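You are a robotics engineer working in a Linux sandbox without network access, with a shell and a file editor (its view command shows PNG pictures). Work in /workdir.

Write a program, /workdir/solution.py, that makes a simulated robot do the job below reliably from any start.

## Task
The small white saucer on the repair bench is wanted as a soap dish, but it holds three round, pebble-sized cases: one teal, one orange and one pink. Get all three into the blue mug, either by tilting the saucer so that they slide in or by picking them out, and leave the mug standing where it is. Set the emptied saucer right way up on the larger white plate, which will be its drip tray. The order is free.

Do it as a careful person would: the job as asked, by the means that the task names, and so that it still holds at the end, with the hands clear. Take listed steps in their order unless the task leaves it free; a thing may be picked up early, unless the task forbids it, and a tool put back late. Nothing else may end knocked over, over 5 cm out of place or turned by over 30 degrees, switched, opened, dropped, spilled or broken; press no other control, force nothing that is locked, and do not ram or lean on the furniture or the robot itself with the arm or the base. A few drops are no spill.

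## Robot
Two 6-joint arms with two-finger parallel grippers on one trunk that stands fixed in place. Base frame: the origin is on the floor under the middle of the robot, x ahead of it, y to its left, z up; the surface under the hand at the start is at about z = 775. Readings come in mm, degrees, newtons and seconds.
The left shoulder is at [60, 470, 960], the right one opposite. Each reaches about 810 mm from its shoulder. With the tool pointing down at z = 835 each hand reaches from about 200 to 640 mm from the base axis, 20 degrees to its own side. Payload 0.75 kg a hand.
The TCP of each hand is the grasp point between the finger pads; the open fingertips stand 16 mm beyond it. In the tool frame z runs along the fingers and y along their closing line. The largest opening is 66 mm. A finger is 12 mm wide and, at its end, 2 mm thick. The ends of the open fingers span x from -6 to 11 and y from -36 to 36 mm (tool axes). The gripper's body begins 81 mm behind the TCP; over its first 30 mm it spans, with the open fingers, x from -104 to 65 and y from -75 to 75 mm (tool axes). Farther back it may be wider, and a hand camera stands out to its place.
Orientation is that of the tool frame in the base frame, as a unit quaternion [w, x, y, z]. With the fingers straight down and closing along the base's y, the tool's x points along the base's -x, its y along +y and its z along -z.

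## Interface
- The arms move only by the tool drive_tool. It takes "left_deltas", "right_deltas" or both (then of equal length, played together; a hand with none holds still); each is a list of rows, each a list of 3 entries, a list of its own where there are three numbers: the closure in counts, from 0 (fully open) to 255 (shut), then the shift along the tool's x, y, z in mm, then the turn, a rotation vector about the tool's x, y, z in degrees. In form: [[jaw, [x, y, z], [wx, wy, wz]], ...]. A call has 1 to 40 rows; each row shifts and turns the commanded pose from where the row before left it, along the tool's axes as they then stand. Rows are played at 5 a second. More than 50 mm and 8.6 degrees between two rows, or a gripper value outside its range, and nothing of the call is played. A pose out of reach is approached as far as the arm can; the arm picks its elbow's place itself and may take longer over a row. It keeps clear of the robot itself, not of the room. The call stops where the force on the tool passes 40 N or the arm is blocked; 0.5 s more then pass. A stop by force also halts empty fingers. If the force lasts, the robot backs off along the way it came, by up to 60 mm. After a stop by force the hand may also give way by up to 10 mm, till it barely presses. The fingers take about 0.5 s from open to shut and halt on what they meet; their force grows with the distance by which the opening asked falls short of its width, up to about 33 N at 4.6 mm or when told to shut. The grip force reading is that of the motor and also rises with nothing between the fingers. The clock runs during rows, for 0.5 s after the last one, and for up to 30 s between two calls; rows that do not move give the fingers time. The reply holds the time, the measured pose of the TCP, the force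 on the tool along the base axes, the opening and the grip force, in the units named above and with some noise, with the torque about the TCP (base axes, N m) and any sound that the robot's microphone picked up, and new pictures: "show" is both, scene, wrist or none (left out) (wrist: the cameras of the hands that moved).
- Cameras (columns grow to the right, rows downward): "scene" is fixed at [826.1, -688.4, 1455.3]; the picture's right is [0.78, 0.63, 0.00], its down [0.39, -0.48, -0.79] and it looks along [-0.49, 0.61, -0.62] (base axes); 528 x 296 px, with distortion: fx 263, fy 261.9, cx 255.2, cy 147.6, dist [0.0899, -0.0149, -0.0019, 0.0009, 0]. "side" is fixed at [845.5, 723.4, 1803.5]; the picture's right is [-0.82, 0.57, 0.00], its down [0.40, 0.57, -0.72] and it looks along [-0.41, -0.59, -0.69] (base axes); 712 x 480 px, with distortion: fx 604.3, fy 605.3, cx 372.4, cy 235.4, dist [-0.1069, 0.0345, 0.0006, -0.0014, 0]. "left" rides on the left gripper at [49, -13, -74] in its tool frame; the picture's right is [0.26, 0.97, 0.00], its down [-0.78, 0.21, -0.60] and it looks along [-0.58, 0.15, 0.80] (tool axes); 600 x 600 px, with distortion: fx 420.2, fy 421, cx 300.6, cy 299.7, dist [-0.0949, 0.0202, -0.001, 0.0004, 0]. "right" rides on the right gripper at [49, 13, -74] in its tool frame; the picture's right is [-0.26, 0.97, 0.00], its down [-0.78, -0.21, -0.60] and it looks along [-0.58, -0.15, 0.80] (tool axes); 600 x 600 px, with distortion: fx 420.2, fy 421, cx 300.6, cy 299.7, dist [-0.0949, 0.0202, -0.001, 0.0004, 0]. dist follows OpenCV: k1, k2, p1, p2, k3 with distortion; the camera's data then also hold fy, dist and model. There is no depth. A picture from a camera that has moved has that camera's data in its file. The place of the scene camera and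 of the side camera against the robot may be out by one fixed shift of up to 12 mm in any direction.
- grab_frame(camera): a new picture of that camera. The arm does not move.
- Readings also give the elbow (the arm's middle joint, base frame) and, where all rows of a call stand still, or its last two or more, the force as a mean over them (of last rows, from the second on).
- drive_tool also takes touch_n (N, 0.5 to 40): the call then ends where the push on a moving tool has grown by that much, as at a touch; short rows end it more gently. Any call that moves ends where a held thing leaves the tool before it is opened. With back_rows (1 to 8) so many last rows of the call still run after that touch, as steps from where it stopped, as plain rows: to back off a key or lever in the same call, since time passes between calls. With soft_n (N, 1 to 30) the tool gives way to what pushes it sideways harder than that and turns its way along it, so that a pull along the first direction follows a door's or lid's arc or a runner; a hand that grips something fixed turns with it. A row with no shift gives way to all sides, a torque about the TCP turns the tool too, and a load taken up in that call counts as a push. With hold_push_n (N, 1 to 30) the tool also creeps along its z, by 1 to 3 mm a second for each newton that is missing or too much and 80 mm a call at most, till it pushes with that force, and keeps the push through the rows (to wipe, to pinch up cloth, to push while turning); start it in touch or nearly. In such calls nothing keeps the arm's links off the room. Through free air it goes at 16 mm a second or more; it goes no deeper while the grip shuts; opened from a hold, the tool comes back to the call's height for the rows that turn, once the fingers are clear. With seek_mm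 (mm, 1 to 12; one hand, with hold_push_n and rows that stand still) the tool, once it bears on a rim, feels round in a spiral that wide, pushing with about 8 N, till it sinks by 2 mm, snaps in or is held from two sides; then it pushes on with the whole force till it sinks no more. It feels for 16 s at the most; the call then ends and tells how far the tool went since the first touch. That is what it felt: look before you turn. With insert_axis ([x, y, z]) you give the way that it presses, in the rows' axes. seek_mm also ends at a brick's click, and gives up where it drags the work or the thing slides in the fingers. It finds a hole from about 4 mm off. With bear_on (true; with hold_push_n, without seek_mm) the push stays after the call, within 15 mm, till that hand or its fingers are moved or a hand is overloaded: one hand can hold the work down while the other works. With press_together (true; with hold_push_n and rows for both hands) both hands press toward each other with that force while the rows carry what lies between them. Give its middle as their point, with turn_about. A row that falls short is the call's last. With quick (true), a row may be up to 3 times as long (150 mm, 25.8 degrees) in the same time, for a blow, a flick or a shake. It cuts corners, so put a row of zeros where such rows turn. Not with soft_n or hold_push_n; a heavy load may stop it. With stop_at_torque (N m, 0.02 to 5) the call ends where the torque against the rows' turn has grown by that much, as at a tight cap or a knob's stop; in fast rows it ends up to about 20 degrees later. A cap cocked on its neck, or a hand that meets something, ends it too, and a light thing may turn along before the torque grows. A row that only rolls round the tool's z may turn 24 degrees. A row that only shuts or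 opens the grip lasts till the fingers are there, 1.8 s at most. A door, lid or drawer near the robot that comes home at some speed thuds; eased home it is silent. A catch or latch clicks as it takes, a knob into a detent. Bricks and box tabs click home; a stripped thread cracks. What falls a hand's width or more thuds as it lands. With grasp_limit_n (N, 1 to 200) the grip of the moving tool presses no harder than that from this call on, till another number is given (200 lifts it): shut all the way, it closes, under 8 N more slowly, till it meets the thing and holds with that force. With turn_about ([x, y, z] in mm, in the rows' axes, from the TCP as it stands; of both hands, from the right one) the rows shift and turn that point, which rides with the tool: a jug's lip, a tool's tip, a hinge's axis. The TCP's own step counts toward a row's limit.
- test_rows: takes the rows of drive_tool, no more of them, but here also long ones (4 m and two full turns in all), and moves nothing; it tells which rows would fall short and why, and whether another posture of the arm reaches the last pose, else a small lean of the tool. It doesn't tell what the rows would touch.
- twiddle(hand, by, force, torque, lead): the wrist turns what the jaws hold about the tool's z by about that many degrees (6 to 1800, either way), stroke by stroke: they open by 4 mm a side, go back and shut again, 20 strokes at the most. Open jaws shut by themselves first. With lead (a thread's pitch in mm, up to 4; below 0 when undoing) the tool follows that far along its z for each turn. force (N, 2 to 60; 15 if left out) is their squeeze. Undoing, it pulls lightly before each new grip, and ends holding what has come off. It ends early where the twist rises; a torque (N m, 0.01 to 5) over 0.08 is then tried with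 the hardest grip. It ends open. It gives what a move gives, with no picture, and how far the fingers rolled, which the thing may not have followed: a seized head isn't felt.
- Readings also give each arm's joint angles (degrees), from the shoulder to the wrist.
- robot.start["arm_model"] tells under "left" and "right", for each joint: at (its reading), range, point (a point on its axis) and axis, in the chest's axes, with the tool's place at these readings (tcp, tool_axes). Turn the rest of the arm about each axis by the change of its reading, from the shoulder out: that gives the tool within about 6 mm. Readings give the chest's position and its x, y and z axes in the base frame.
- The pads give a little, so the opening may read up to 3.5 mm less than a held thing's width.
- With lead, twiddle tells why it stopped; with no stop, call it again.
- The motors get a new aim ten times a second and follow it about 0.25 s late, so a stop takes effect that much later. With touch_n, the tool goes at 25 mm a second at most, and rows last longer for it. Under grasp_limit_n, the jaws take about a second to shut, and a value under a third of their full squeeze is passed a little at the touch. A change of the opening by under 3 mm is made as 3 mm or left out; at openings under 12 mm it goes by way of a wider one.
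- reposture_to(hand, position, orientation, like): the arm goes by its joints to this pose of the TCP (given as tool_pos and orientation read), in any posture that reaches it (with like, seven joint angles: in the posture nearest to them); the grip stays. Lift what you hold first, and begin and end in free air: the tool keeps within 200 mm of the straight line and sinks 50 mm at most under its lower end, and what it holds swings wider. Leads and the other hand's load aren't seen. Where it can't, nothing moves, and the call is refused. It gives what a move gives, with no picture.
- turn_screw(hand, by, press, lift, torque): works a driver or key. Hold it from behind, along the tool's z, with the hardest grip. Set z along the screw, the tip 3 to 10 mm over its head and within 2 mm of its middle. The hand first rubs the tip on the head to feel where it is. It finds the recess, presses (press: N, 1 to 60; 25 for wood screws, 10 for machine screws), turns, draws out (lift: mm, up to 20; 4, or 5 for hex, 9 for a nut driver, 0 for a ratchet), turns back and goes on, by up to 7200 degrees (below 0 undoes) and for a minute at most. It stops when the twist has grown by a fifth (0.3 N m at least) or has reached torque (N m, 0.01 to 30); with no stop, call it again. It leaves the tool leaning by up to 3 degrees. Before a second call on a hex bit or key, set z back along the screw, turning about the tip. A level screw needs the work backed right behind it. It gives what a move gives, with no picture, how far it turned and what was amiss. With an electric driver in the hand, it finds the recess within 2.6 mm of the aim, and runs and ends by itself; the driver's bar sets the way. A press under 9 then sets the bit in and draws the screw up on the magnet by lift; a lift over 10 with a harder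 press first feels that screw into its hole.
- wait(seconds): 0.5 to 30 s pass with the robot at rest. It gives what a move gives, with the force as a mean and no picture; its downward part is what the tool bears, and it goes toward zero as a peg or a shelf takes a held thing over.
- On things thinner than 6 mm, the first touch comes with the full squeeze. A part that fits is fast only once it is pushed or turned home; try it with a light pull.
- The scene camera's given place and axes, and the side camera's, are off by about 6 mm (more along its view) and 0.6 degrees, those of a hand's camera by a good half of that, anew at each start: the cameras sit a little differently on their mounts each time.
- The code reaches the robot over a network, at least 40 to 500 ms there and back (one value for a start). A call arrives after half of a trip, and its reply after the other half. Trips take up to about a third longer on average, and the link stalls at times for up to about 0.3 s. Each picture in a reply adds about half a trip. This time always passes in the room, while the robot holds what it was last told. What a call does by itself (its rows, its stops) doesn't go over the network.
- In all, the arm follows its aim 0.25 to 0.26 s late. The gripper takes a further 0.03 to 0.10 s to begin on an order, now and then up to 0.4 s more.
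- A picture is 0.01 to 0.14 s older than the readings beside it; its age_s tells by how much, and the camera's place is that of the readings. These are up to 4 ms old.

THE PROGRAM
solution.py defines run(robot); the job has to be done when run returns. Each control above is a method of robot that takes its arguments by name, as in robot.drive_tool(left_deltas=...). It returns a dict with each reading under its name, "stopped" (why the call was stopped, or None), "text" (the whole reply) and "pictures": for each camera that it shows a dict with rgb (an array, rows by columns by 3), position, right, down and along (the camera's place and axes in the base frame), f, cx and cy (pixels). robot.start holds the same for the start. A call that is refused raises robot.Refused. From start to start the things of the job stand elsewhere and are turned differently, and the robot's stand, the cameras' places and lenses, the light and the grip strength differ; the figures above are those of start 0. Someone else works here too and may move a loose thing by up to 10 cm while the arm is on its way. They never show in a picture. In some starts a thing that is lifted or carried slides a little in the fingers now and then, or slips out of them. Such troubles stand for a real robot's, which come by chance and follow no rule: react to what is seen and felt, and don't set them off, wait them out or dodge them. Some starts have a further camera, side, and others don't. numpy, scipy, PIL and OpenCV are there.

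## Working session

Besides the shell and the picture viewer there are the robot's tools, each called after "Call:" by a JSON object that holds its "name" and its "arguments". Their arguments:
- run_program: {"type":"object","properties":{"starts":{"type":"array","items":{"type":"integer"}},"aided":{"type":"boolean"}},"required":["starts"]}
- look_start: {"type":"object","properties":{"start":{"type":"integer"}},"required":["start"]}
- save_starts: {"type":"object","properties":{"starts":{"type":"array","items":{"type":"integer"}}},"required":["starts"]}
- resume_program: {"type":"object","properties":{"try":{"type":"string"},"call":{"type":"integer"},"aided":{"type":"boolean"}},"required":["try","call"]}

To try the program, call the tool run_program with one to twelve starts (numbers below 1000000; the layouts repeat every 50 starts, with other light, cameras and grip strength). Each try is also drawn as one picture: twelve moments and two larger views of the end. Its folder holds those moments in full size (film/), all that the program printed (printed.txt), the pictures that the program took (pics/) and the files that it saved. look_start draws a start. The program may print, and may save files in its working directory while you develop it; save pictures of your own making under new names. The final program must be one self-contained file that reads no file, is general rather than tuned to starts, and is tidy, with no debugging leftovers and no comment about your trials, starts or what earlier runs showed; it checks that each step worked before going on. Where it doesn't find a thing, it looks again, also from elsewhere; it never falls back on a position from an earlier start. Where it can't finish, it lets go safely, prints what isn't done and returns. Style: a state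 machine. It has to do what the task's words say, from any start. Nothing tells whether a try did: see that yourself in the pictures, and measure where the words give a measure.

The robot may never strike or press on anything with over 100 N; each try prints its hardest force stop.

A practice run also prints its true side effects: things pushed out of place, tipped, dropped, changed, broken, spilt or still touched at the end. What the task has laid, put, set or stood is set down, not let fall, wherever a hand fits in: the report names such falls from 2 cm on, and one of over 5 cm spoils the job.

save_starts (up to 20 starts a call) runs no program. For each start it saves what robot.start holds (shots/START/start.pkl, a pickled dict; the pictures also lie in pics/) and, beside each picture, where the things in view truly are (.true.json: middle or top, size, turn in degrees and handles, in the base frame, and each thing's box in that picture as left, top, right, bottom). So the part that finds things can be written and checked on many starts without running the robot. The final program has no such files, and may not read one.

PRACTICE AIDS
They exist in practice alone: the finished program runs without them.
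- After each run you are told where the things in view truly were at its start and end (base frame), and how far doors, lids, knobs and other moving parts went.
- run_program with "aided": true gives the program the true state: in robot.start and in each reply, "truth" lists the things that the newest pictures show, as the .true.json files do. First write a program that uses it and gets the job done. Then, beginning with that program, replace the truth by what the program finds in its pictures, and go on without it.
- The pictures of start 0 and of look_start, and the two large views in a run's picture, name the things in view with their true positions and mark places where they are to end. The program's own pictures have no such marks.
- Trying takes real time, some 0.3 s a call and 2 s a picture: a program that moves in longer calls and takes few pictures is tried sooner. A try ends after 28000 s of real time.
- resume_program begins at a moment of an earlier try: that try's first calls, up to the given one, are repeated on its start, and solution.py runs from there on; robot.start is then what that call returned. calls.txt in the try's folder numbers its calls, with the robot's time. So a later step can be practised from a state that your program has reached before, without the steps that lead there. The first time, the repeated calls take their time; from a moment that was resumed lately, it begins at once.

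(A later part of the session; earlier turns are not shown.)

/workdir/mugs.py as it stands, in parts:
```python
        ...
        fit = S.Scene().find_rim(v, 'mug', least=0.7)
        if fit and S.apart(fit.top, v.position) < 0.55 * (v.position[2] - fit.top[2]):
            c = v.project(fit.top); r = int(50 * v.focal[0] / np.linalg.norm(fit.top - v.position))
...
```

View /workdir/v/mugs.png

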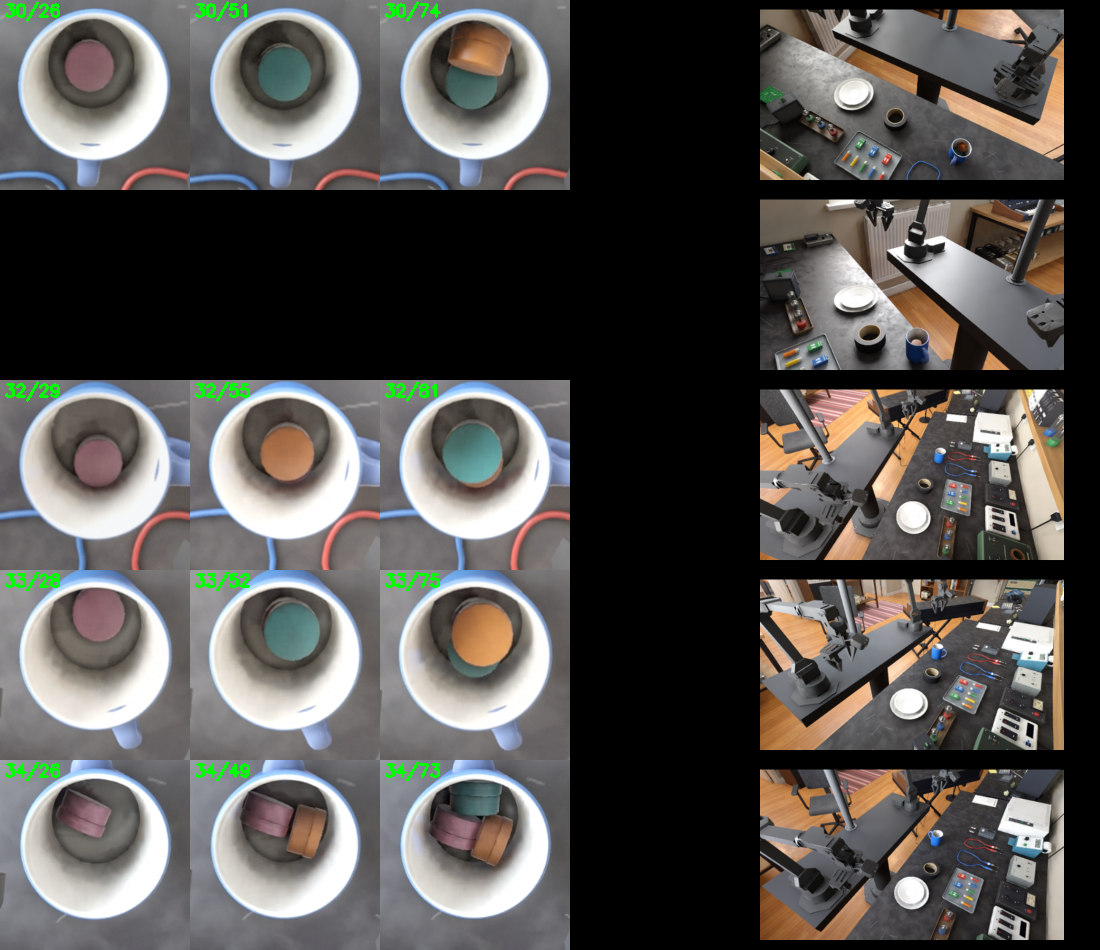

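View /workdir/v/mugs2.png

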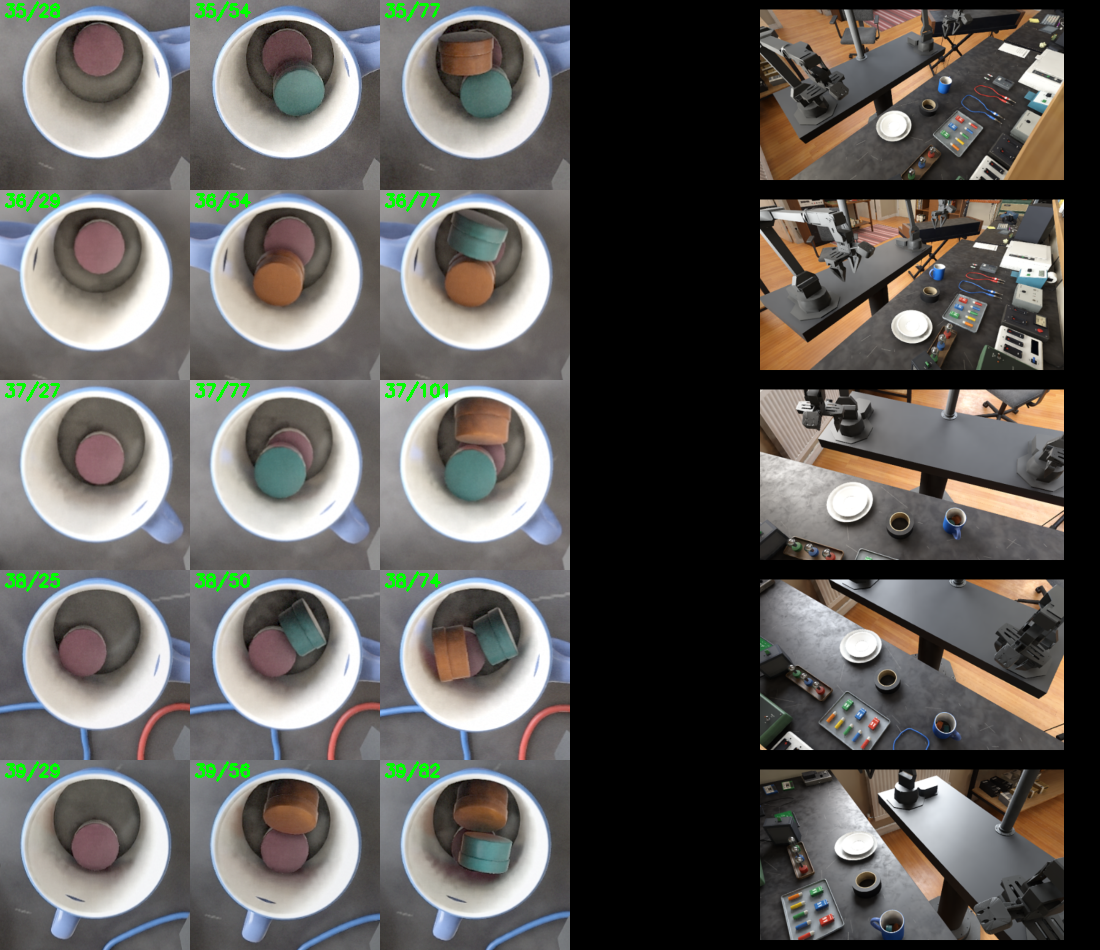

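```bash
cd /workdir && python3 - <<'E'
import glob, cv2, numpy as np, os
ps=[p for p in sorted(glob.glob('runs/022_start31/pics/*.png')) if ('left' in p or 'right' in p) and not os.path.basename(p).startswith('000')]
T=[]
for p in ps:
    im=cv2.resize(cv2.imread(p),(260,260),interpolation=cv2.INTER_AREA); cv2.putText(im,os.path.basename(p)[:-4],(4,16),0,0.55,(0,255,0),2); T.append(im)
while len(T)%6: T.append(np.zeros_like(T[0]))
cv2.imwrite('v/a.png',np.vstack([np.hstack(T[k:k+6]) for k in range(0,len(T),6)]))
E
```

```text
(no output)
```

View /workdir/v/a.png

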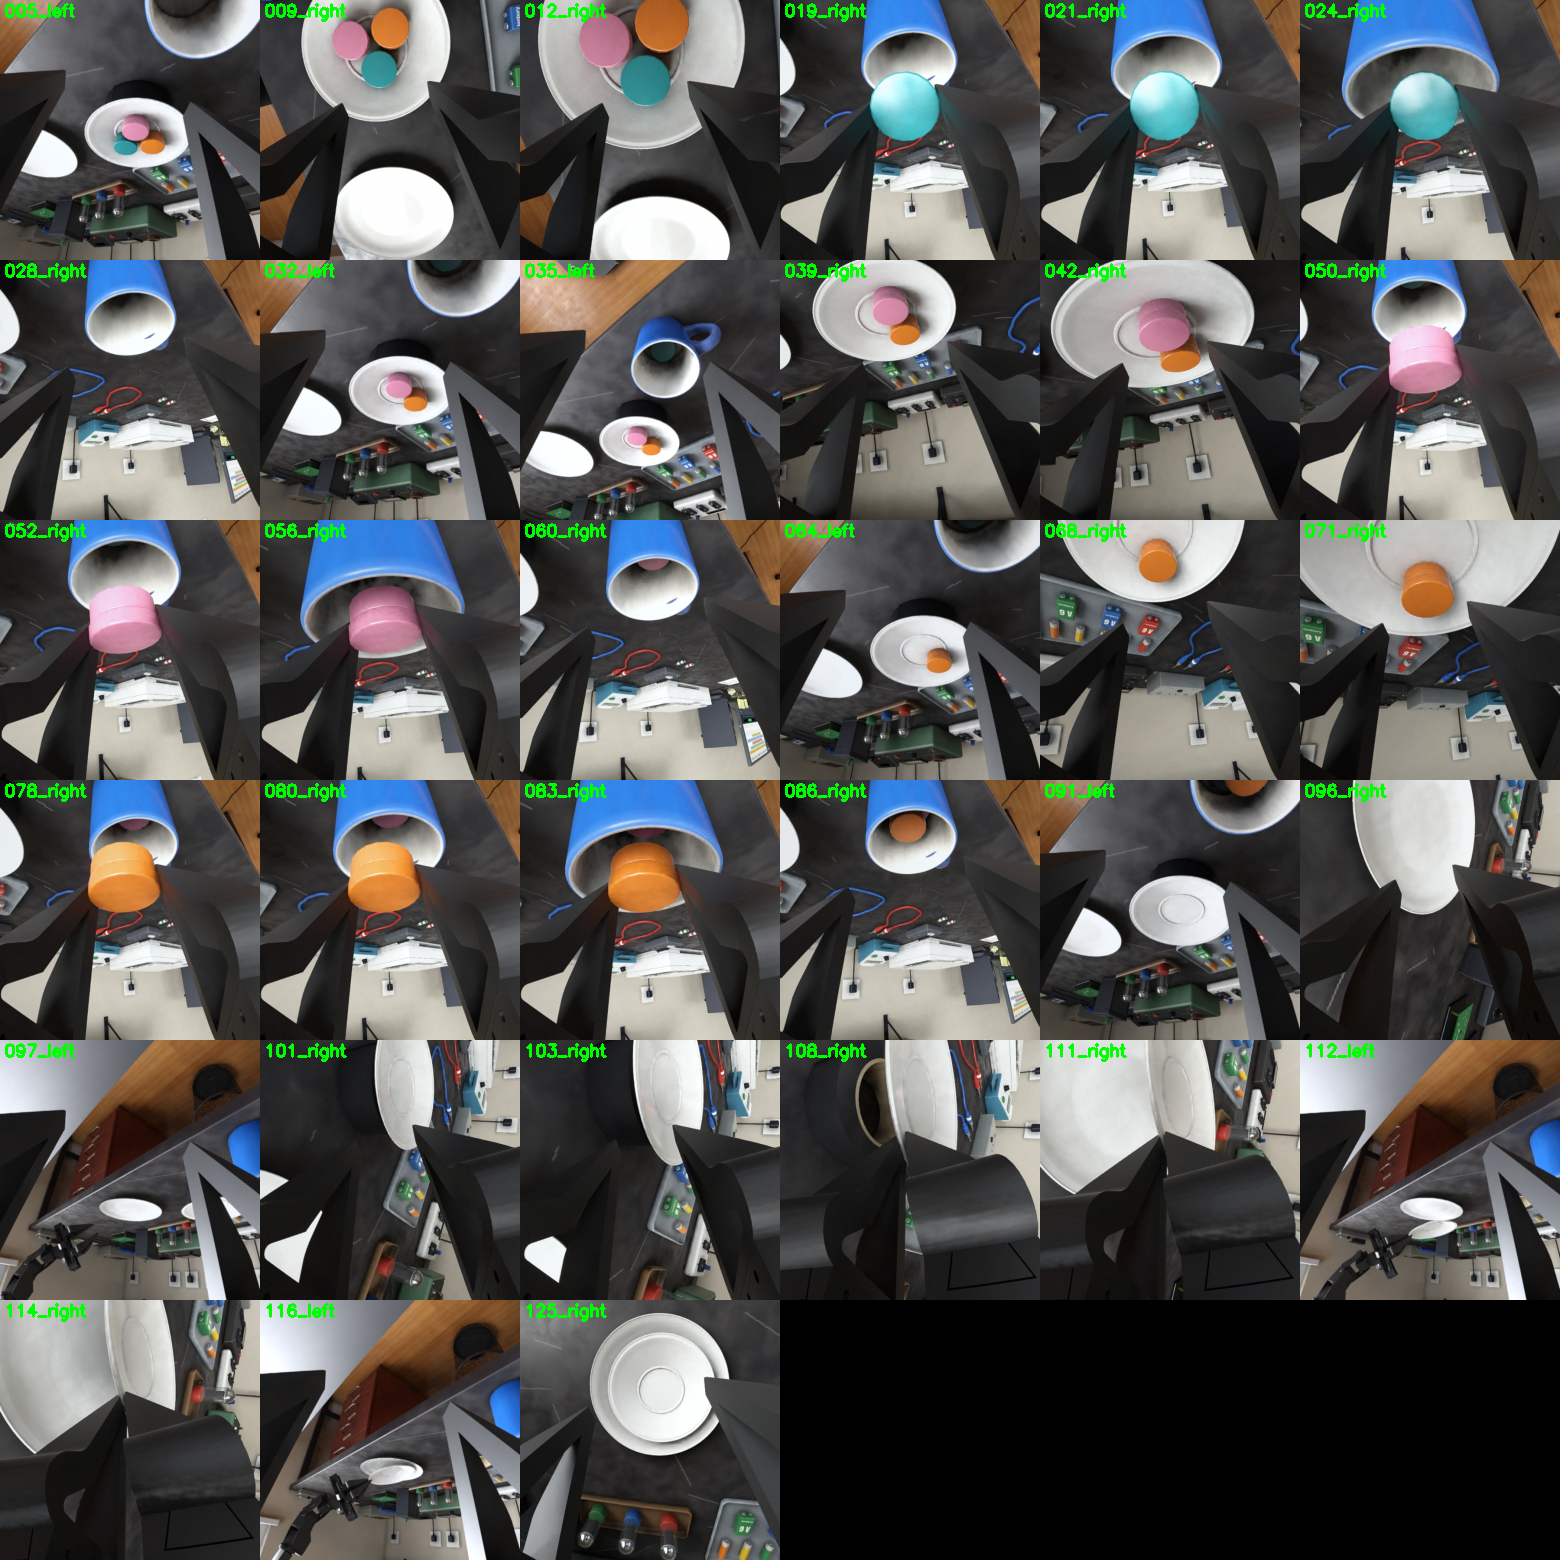

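Call:
{"name": "run_program", "arguments": {"starts": [40,41,42,43,44,45,46,47,48,49]}}

```text
start 40: the program ran to its end; ended at 281 s after 114 calls; force stops 0; side effects: none; picture: runs/023_start40/film.png
truly, at the start (base frame, mm): earplug case middle [530.0, -41.0, 836.0], turned -90.0 degrees; mug middle [524.0, 138.0, 822.0], turned -22.0 degrees; earplug case middle [550.0, -8.0, 836.0], turned -90.0 degrees; earplug case middle [510.0, -8.0, 836.0], turned -90.0 degrees; saucer middle [530.0, -20.0, 830.0], turned -90.0 degrees; side plate middle [512.0, -283.0, 785.0], turned -68.0 degrees; duct tape middle [530.0, -20.0, 799.0], turned -90.0 degrees
truly, at the end (base frame, mm): mug middle [524.0, 138.0, 822.0], turned -22.0 degrees; earplug case middle [499.0, 132.0, 823.0], turned -118.0 degrees; saucer middle [512.0, -282.0, 791.0], turned -113.0 degrees; side plate middle [512.0, -283.0, 785.0], turned -69.0 degrees
truly, parts that move: fume extractor switch turns from 0 (shut) to 36 (open) degrees: -0 at the start, -0 to -0 on the way, -0 at the end; extractor fan rotor turns from 0 (shut) to 360 (open) degrees: 0 at the start, 0 to 0 on the way, 0 at the end

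start 41: the program ran to its end; ended at 185 s after 90 calls; force stops 0; side effects: none; picture: runs/023_start41/film.png
truly, at the start (base frame, mm): earplug case middle [480.0, 9.0, 836.0], turned -90.0 degrees; mug middle [457.0, 301.0, 822.0], turned -126.0 degrees; earplug case middle [500.0, 42.0, 836.0], turned -90.0 degrees; earplug case middle [460.0, 42.0, 836.0], turned -90.0 degrees; saucer middle [480.0, 30.0, 830.0], turned -90.0 degrees; side plate middle [465.0, -232.0, 785.0], turned -70.0 degrees; duct tape middle [480.0, 30.0, 799.0], turned -90.0 degrees; valve middle [680.0, -180.0, 820.0], turned -90.0 degrees; nine volt battery middle [662.0, -40.0, 787.0], turned -90.0 degrees; valve middle [680.0, -250.0, 820.0], turned -90.0 degrees
truly, at the end (base frame, mm): earplug case middle [477.0, 311.0, 812.0], turned -4.0 degrees; mug middle [457.0, 301.0, 822.0], turned -126.0 degrees; earplug case middle [450.0, 323.0, 819.0], turned -115.0 degrees; earplug case middle [464.0, 315.0, 792.0], turned -74.0 degrees; saucer middle [461.0, -230.0, 791.0], turned -110.0 degrees; side plate middle [465.0, -232.0, 785.0], turned -70.0 degrees; fume extractor switch middle [690.0, -411.0, 908.0], turned to -0.0 degrees (shut 0.0, open 36.0)
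truly, parts that move: fume extractor switch turns from 0 (shut) to 36 (open) degrees: -0 at the start, -0 to -0 on the way, -0 at the end

start 42: the program ran to its end; ended at 200 s after 88 calls; force stops 0; side effects: none; picture: runs/023_start42/film.png
truly, at the start (base frame, mm): earplug case middle [530.0, -41.0, 836.0], turned -90.0 degrees; mug middle [403.0, 179.0, 822.0], turned 44.0 degrees; earplug case middle [550.0, -8.0, 836.0], turned -90.0 degrees; earplug case middle [510.0, -8.0, 836.0], turned -90.0 degrees; saucer middle [530.0, -20.0, 830.0], turned -90.0 degrees; side plate middle [499.0, -226.0, 785.0], turned 74.0 degrees; duct tape middle [530.0, -20.0, 799.0], turned -90.0 degrees
truly, at the end (base frame, mm): earplug case middle [372.0, 174.0, 819.0], turned -120.0 degrees; mug middle [403.0, 179.0, 822.0], turned 44.0 degrees; earplug case middle [396.0, 166.0, 820.0], turned -104.0 degrees; saucer middle [496.0, -223.0, 791.0], turned -105.0 degrees; side plate middle [499.0, -226.0, 785.0], turned 74.0 degrees
truly, parts that move: fume extractor switch turns from 0 (shut) to 36 (open) degrees: -0 at the start, -0 to -0 on the way, -0 at the end

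start 43: the program ran to its end; ended at 207 s after 90 calls; force stops 0; side effects: none; picture: runs/023_start43/film.png
truly, at the start (base frame, mm): earplug case middle [480.0, 9.0, 836.0], turned -90.0 degrees; mug middle [428.0, 313.0, 822.0], turned -88.0 degrees; earplug case middle [500.0, 42.0, 836.0], turned -90.0 degrees; earplug case middle [460.0, 42.0, 836.0], turned -90.0 degrees; saucer middle [480.0, 30.0, 830.0], turned -90.0 degrees; side plate middle [453.0, -175.0, 785.0], turned 158.0 degrees; duct tape middle [480.0, 30.0, 799.0], turned -90.0 degrees
truly, at the end (base frame, mm): earplug case middle [441.0, 338.0, 812.0], turned 178.0 degrees; mug middle [428.0, 313.0, 822.0], turned -88.0 degrees; earplug case middle [409.0, 326.0, 818.0], turned -72.0 degrees; saucer middle [452.0, -175.0, 791.0], turned -106.0 degrees; side plate middle [453.0, -175.0, 785.0], turned 158.0 degrees; fume extractor switch middle [690.0, -411.0, 908.0], turned to -0.0 degrees (shut 0.0, open 36.0)
truly, parts that move: fume extractor switch turns from 0 (shut) to 36 (open) degrees: -0 at the start, -0 to -0 on the way, -0 at the end; fuse tester button slides from 0 (shut) to 3 (open) mm: -0 at the start, -0 to -0 on the way, -0 at the end

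start 44: the program ran to its end; ended at 190 s after 93 calls; force stops 0; side effects: none; picture: runs/023_start44/film.png
truly, at the start (base frame, mm): earplug case middle [480.0, -91.0, 836.0], turned -90.0 degrees; mug middle [481.0, 225.0, 822.0], turned -4.0 degrees; earplug case middle [500.0, -58.0, 836.0], turned -90.0 degrees; earplug case middle [460.0, -58.0, 836.0], turned -90.0 degrees; saucer middle [480.0, -70.0, 830.0], turned -90.0 degrees; side plate middle [436.0, -288.0, 785.0], turned 69.0 degrees; duct tape middle [480.0, -70.0, 799.0], turned -90.0 degrees
truly, at the end (base frame, mm): earplug case middle [455.0, 210.0, 806.0], turned -46.0 degrees; mug middle [481.0, 225.0, 822.0], turned -4.0 degrees; saucer middle [435.0, -286.0, 791.0], turned -109.0 degrees; side plate middle [436.0, -288.0, 785.0], turned 69.0 degrees; fume extractor switch middle [690.0, -511.0, 908.0], turned to -0.0 degrees (shut 0.0, open 36.0)
truly, parts that move: fume extractor switch turns from 0 (shut) to 36 (open) degrees: -0 at the start, -0 to -0 on the way, -0 at the end

start 45: the program ran to its end; ended at 295 s after 131 calls; force stops 0; side effects: none; picture: runs/023_start45/film.png
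truly, at the start (base frame, mm): earplug case middle [530.0, -91.0, 836.0], turned -90.0 degrees; mug middle [548.0, 104.0, 822.0], turned 120.0 degrees; earplug case middle [550.0, -58.0, 836.0], turned -90.0 degrees; earplug case middle [510.0, -58.0, 836.0], turned -90.0 degrees; saucer middle [530.0, -70.0, 830.0], turned -90.0 degrees; side plate middle [458.0, -330.0, 785.0], turned 100.0 degrees; duct tape middle [530.0, -70.0, 799.0], turned -90.0 degrees; valve middle [730.0, -280.0, 820.0], turned -90.0 degrees
truly, at the end (base frame, mm): earplug case middle [563.0, 83.0, 832.0], turned -88.0 degrees; mug middle [548.0, 104.0, 822.0], turned 120.0 degrees; earplug case middle [559.0, 80.0, 812.0], turned -58.0 degrees; earplug case middle [551.0, 89.0, 792.0], turned -91.0 degrees; saucer middle [453.0, -332.0, 791.0], turned -111.0 degrees; side plate middle [458.0, -330.0, 785.0], turned 100.0 degrees
truly, parts that move: fume extractor switch turns from 0 (shut) to 36 (open) degrees: -0 at the start, -0 to -0 on the way, -0 at the end

start 46: the program ran to its end; ended at 204 s after 91 calls; force stops 0; side effects: none; picture: runs/023_start46/film.png
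truly, at the start (base frame, mm): earplug case middle [530.0, -41.0, 836.0], turned -90.0 degrees; mug middle [472.0, 221.0, 822.0], turned -134.0 degrees; earplug case middle [550.0, -8.0, 836.0], turned -90.0 degrees; earplug case middle [510.0, -8.0, 836.0], turned -90.0 degrees; saucer middle [530.0, -20.0, 830.0], turned -90.0 degrees; side plate middle [528.0, -214.0, 785.0], turned -171.0 degrees; duct tape middle [530.0, -20.0, 799.0], turned -90.0 degrees
truly, at the end (base frame, mm): earplug case middle [479.0, 231.0, 832.0], turned -54.0 degrees; mug middle [472.0, 221.0, 822.0], turned -134.0 degrees; saucer middle [530.0, -217.0, 791.0], turned -128.0 degrees; side plate middle [528.0, -214.0, 785.0], turned -171.0 degrees
truly, parts that move: fume extractor switch turns from 0 (shut) to 36 (open) degrees: -0 at the start, -0 to -0 on the way, -0 at the end

start 47: the program ran to its end; ended at 183 s after 92 calls; force stops 0; side effects: none; picture: runs/023_start47/film.png
truly, at the start (base frame, mm): earplug case middle [530.0, -41.0, 836.0], turned -90.0 degrees; mug middle [485.0, 220.0, 822.0], turned -57.0 degrees; earplug case middle [550.0, -8.0, 836.0], turned -90.0 degrees; earplug case middle [510.0, -8.0, 836.0], turned -90.0 degrees; saucer middle [530.0, -20.0, 830.0], turned -90.0 degrees; side plate middle [464.0, -198.0, 785.0], turned -87.0 degrees; duct tape middle [530.0, -20.0, 799.0], turned -90.0 degrees
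truly, at the end (base frame, mm): earplug case middle [480.0, 247.0, 821.0], turned -119.0 degrees; mug middle [485.0, 220.0, 822.0], turned -57.0 degrees; earplug case middle [461.0, 243.0, 799.0], turned 70.0 degrees; earplug case middle [490.0, 231.0, 792.0], turned -93.0 degrees; saucer middle [459.0, -197.0, 791.0], turned -101.0 degrees; side plate middle [464.0, -198.0, 785.0], turned -87.0 degrees
truly, parts that move: fume extractor switch turns from 0 (shut) to 36 (open) degrees: -0 at the start, -0 to -0 on the way, -0 at the end

start 48: the program ran to its end; ended at 219 s after 106 calls; force stops 0; side effects: none; picture: runs/023_start48/film.png
truly, at the start (base frame, mm): earplug case middle [480.0, 9.0, 836.0], turned -90.0 degrees; mug middle [404.0, 233.0, 822.0], turned -106.0 degrees; earplug case middle [500.0, 42.0, 836.0], turned -90.0 degrees; earplug case middle [460.0, 42.0, 836.0], turned -90.0 degrees; saucer middle [480.0, 30.0, 830.0], turned -90.0 degrees; side plate middle [442.0, -210.0, 785.0], turned 6.0 degrees; duct tape middle [480.0, 30.0, 799.0], turned -90.0 degrees; blue lead middle [662.0, 268.0, 779.0]; nine volt battery middle [662.0, 100.0, 787.0], turned -90.0 degrees; nine volt battery middle [662.0, 30.0, 787.0], turned -90.0 degrees
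truly, at the end (base frame, mm): mug middle [404.0, 233.0, 822.0], turned -105.0 degrees; earplug case middle [410.0, 236.0, 817.0], turned -112.0 degrees; earplug case middle [392.0, 258.0, 800.0], turned 65.0 degrees; saucer middle [442.0, -210.0, 791.0], turned -103.0 degrees; side plate middle [442.0, -210.0, 785.0], turned 6.0 degrees; fume extractor switch middle [690.0, -411.0, 908.0], turned to -0.0 degrees (shut 0.0, open 36.0); cartridge fuse middle [596.0, 552.0, 780.0], turned -90.0 degrees
truly, parts that move: fume extractor switch turns from 0 (shut) to 36 (open) degrees: -0 at the start, -0 to -0 on the way, -0 at the end
Setback: the teal case is not where it was
Setback: the teal case is not where it was

start 49: the program ran to its end; ended at 191 s after 92 calls; force stops 0; side effects: none; picture: runs/023_start49/film.png
truly, at the start (base frame, mm): earplug case middle [480.0, 9.0, 836.0], turned -90.0 degrees; mug middle [437.0, 195.0, 822.0], turned 70.0 degrees; earplug case middle [500.0, 42.0, 836.0], turned -90.0 degrees; earplug case middle [460.0, 42.0, 836.0], turned -90.0 degrees; saucer middle [480.0, 30.0, 830.0], turned -90.0 degrees; side plate middle [391.0, -171.0, 785.0], turned -74.0 degrees; duct tape middle [480.0, 30.0, 799.0], turned -90.0 degrees; valve middle [680.0, -180.0, 820.0], turned -90.0 degrees; valve middle [680.0, -250.0, 820.0], turned -90.0 degrees; nine volt battery middle [662.0, -40.0, 787.0], turned -90.0 degrees
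truly, at the end (base frame, mm): earplug case middle [416.0, 176.0, 799.0], turned -104.0 degrees; mug middle [437.0, 195.0, 822.0], turned 70.0 degrees; earplug case middle [440.0, 191.0, 819.0], turned 118.0 degrees; saucer middle [386.0, -171.0, 791.0], turned -100.0 degrees; side plate middle [391.0, -171.0, 785.0], turned -74.0 degrees; fume extractor switch middle [690.0, -411.0, 908.0], turned to -0.0 degrees (shut 0.0, open 36.0); cartridge fuse middle [596.0, 552.0, 780.0], turned -90.0 degrees
truly, parts that move: fume extractor switch turns from 0 (shut) to 36 (open) degrees: -0 at the start, -0 to -0 on the way, -0 at the end
```

```bash
cd /workdir && sed -i 's/< 0.55 \* (v.position/< 0.9 * (v.position/' mugs.py && python3 mugs.py 023; python3 - <<'E'
import glob, cv2, numpy as np, os
ps=[p for p in sorted(glob.glob('runs/023_start48/pics/*.png')) if ('left' in p or 'right' in p) and not os.path.basename(p).startswith('000')]
T=[]
for p in ps:
    im=cv2.resize(cv2.imread(p),(220,220),interpolation=cv2.INTER_AREA); cv2.putText(im,os.path.basename(p)[:-4],(4,16),0,0.55,(0,255,0),2); T.append(im)
while len(T)%7: T.append(np.zeros_like(T[0]))
cv2.imwrite('v/a.png',np.vstack([np.hstack(T[k:k+7]) for k in range(0,len(T),7)]))
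E
cmp solution.py runs/023_start49/solution.py && cmp solution.py runs/021_start250/solution.py && echo same file
```

```text
same file
```

View /workdir/v/mugs.png

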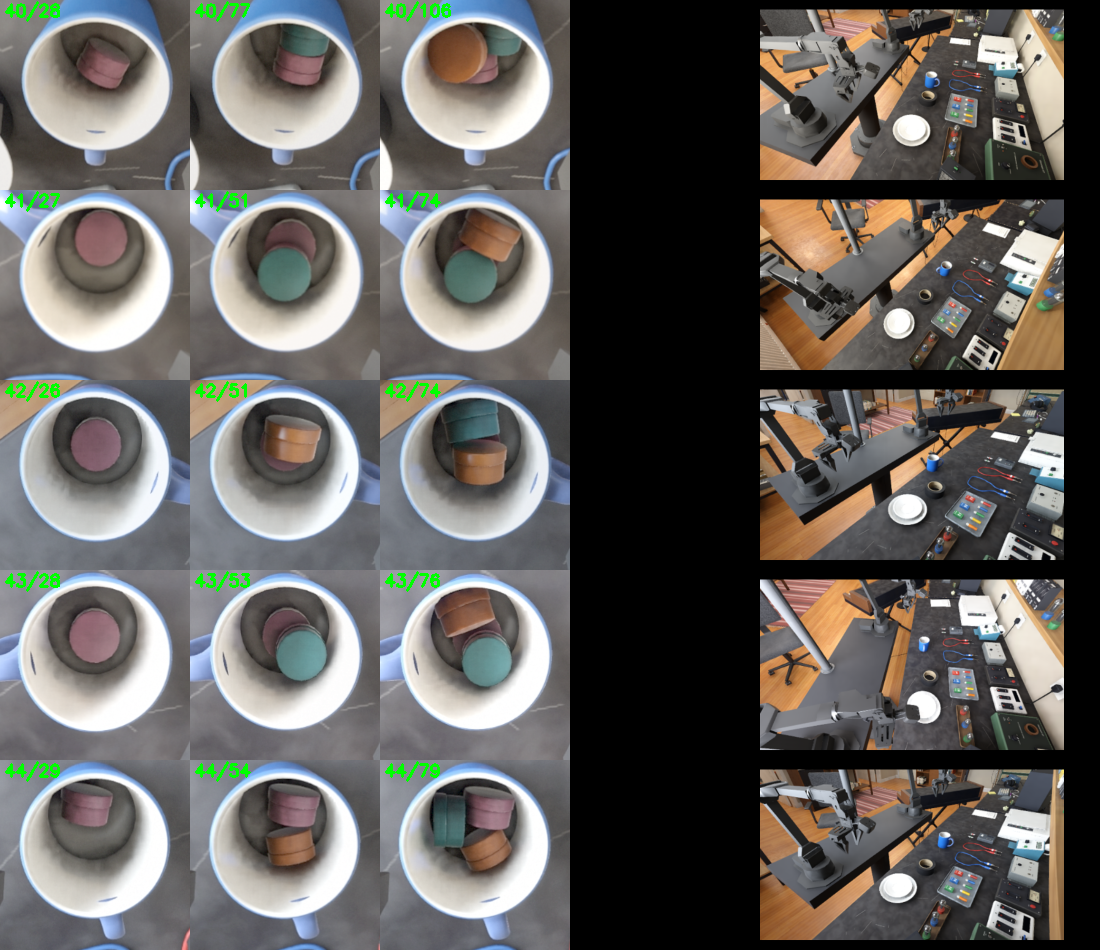

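View /workdir/v/mugs2.png

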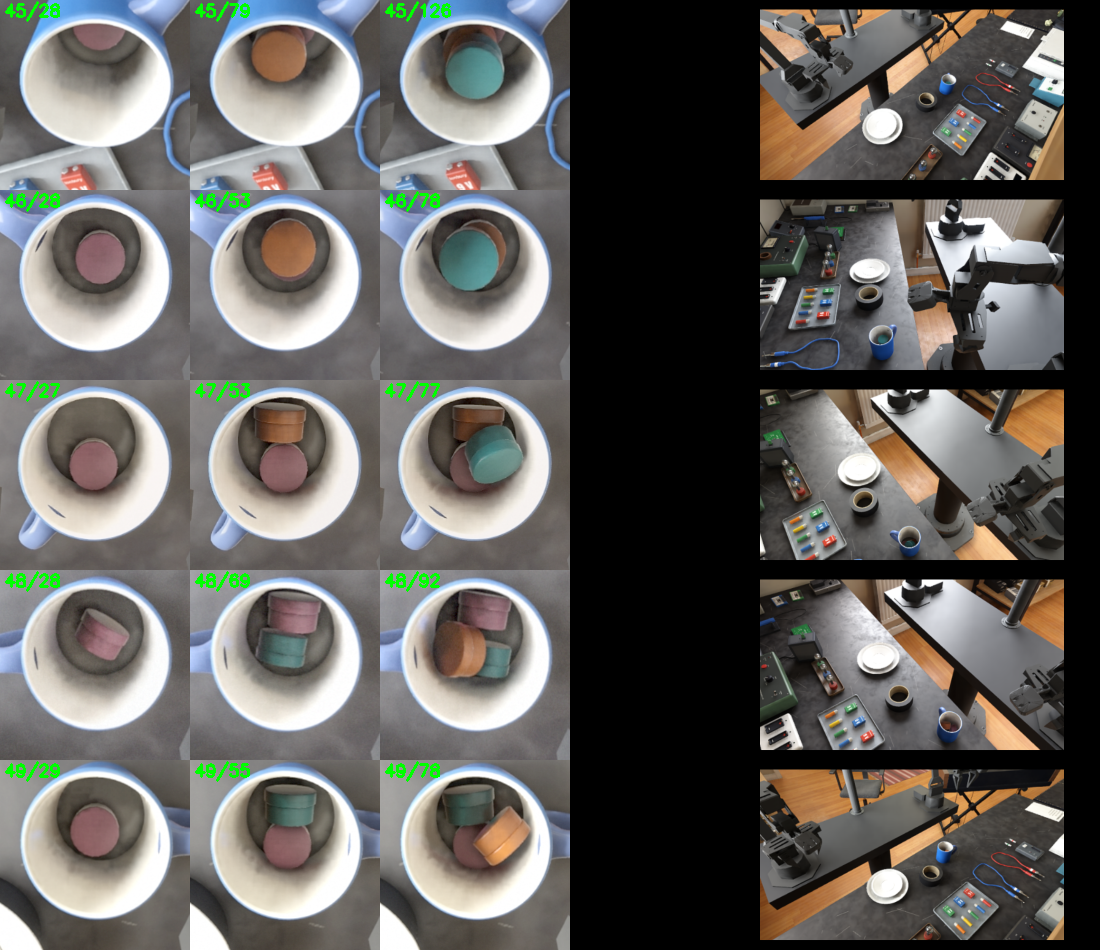

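View /workdir/v/a.png

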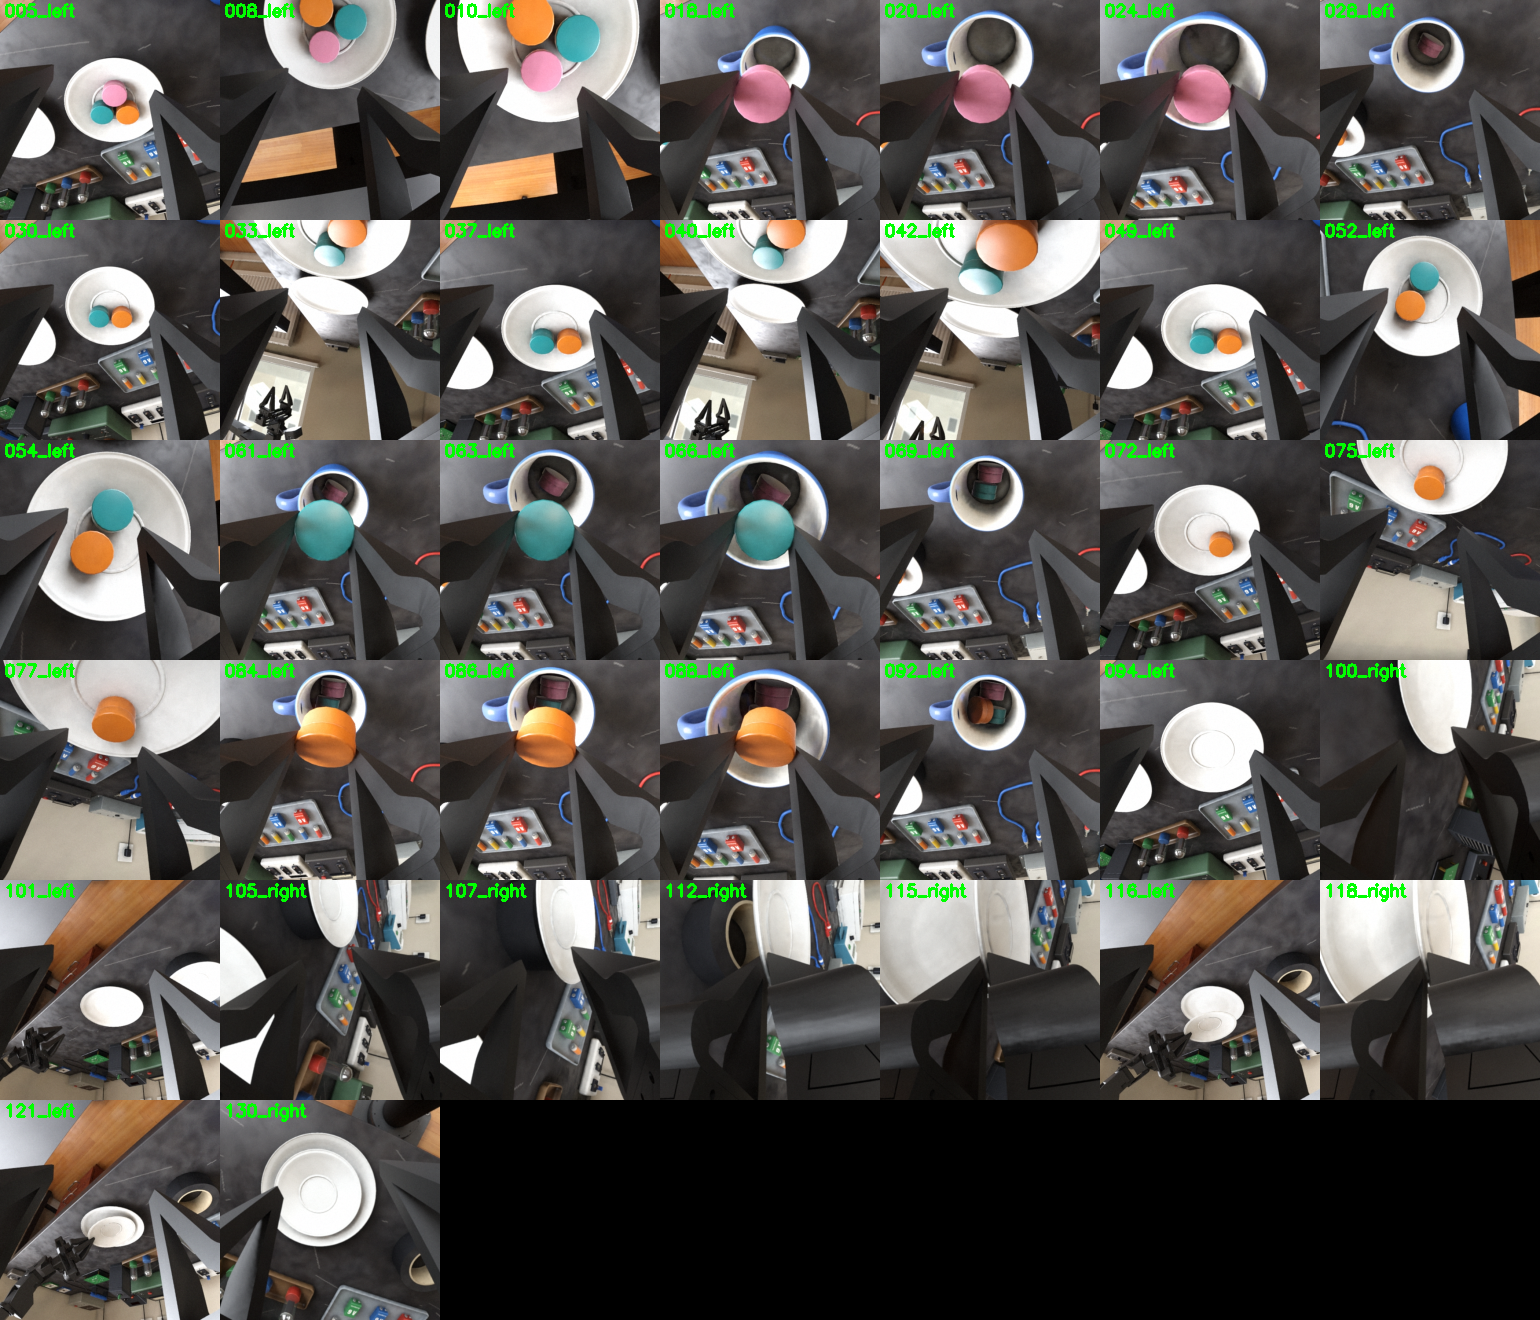

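```bash
cd /workdir && python3 mugs.py 021; grep -c Setback runs/02[123]_*/printed.txt | grep -v ':0'; grep -l "Not done" runs/02[123]_*/printed.txt; cmp solution.py runs/023_start49/solution.py && echo unchanged
```

```text
runs/021_start250/printed.txt:1
runs/021_start258/printed.txt:1
runs/021_start264/printed.txt:2
runs/021_start274/printed.txt:1
runs/023_start48/printed.txt:2
unchanged
```

View /workdir/v/mugs.png

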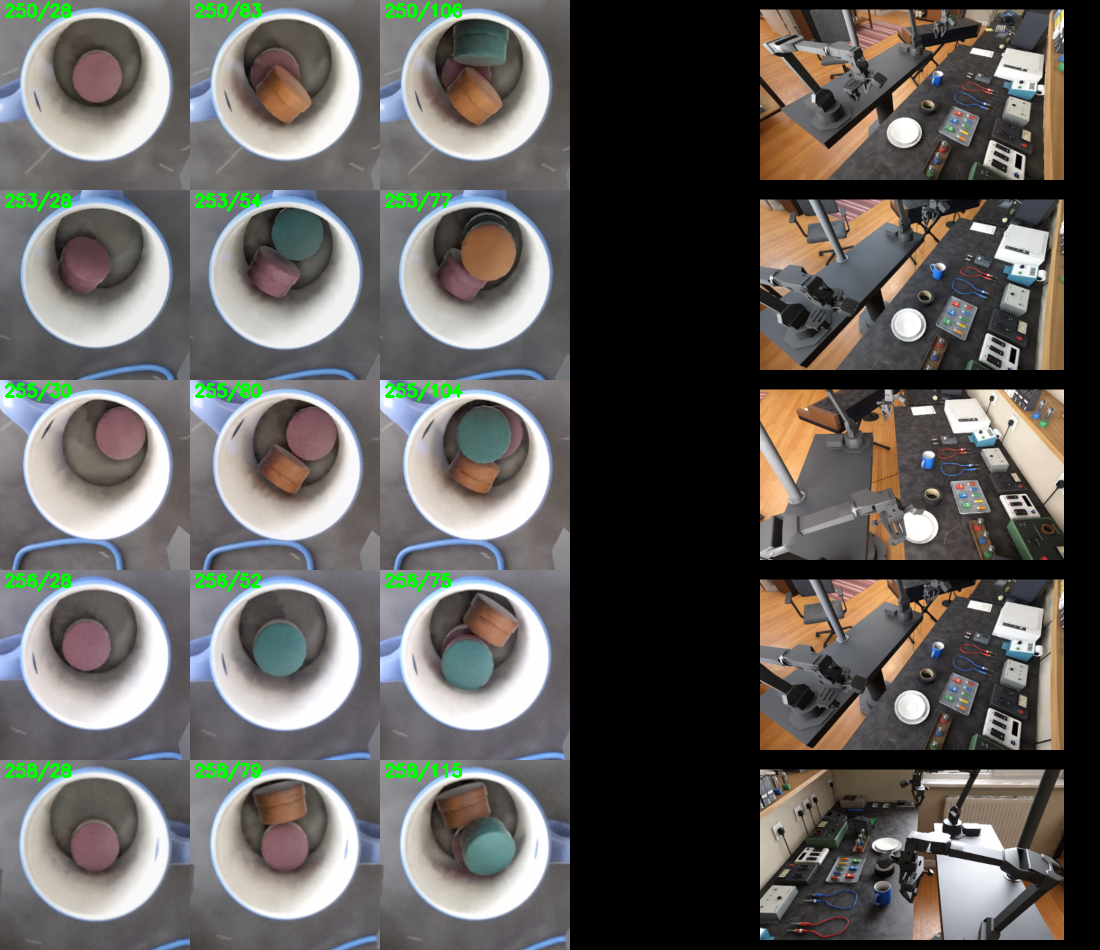

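View /workdir/v/mugs2.png

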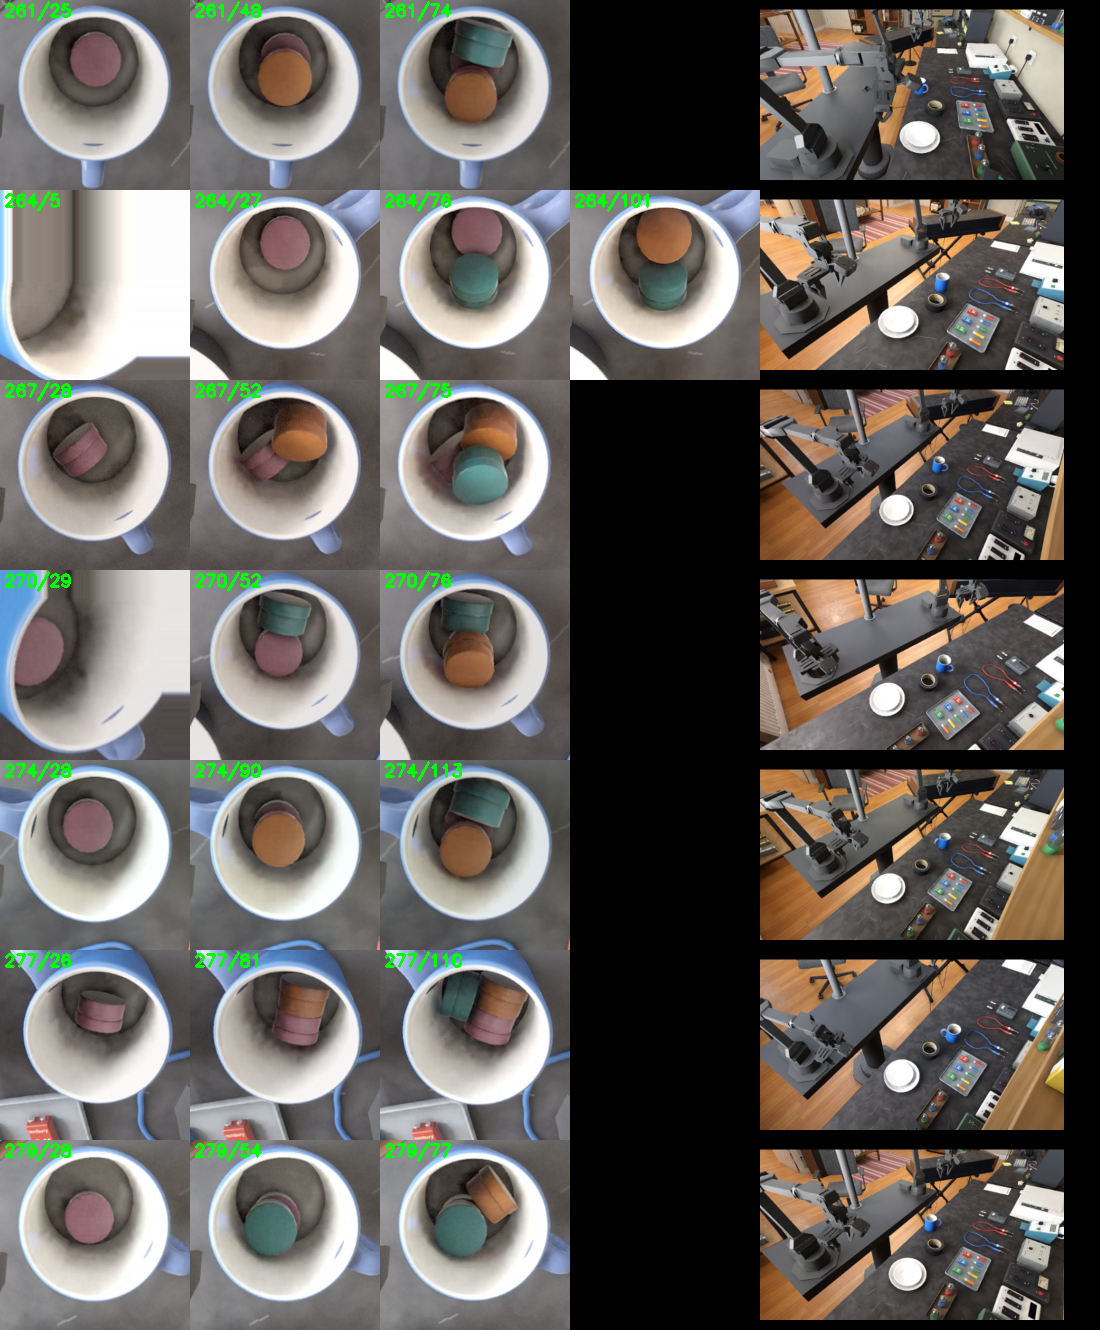

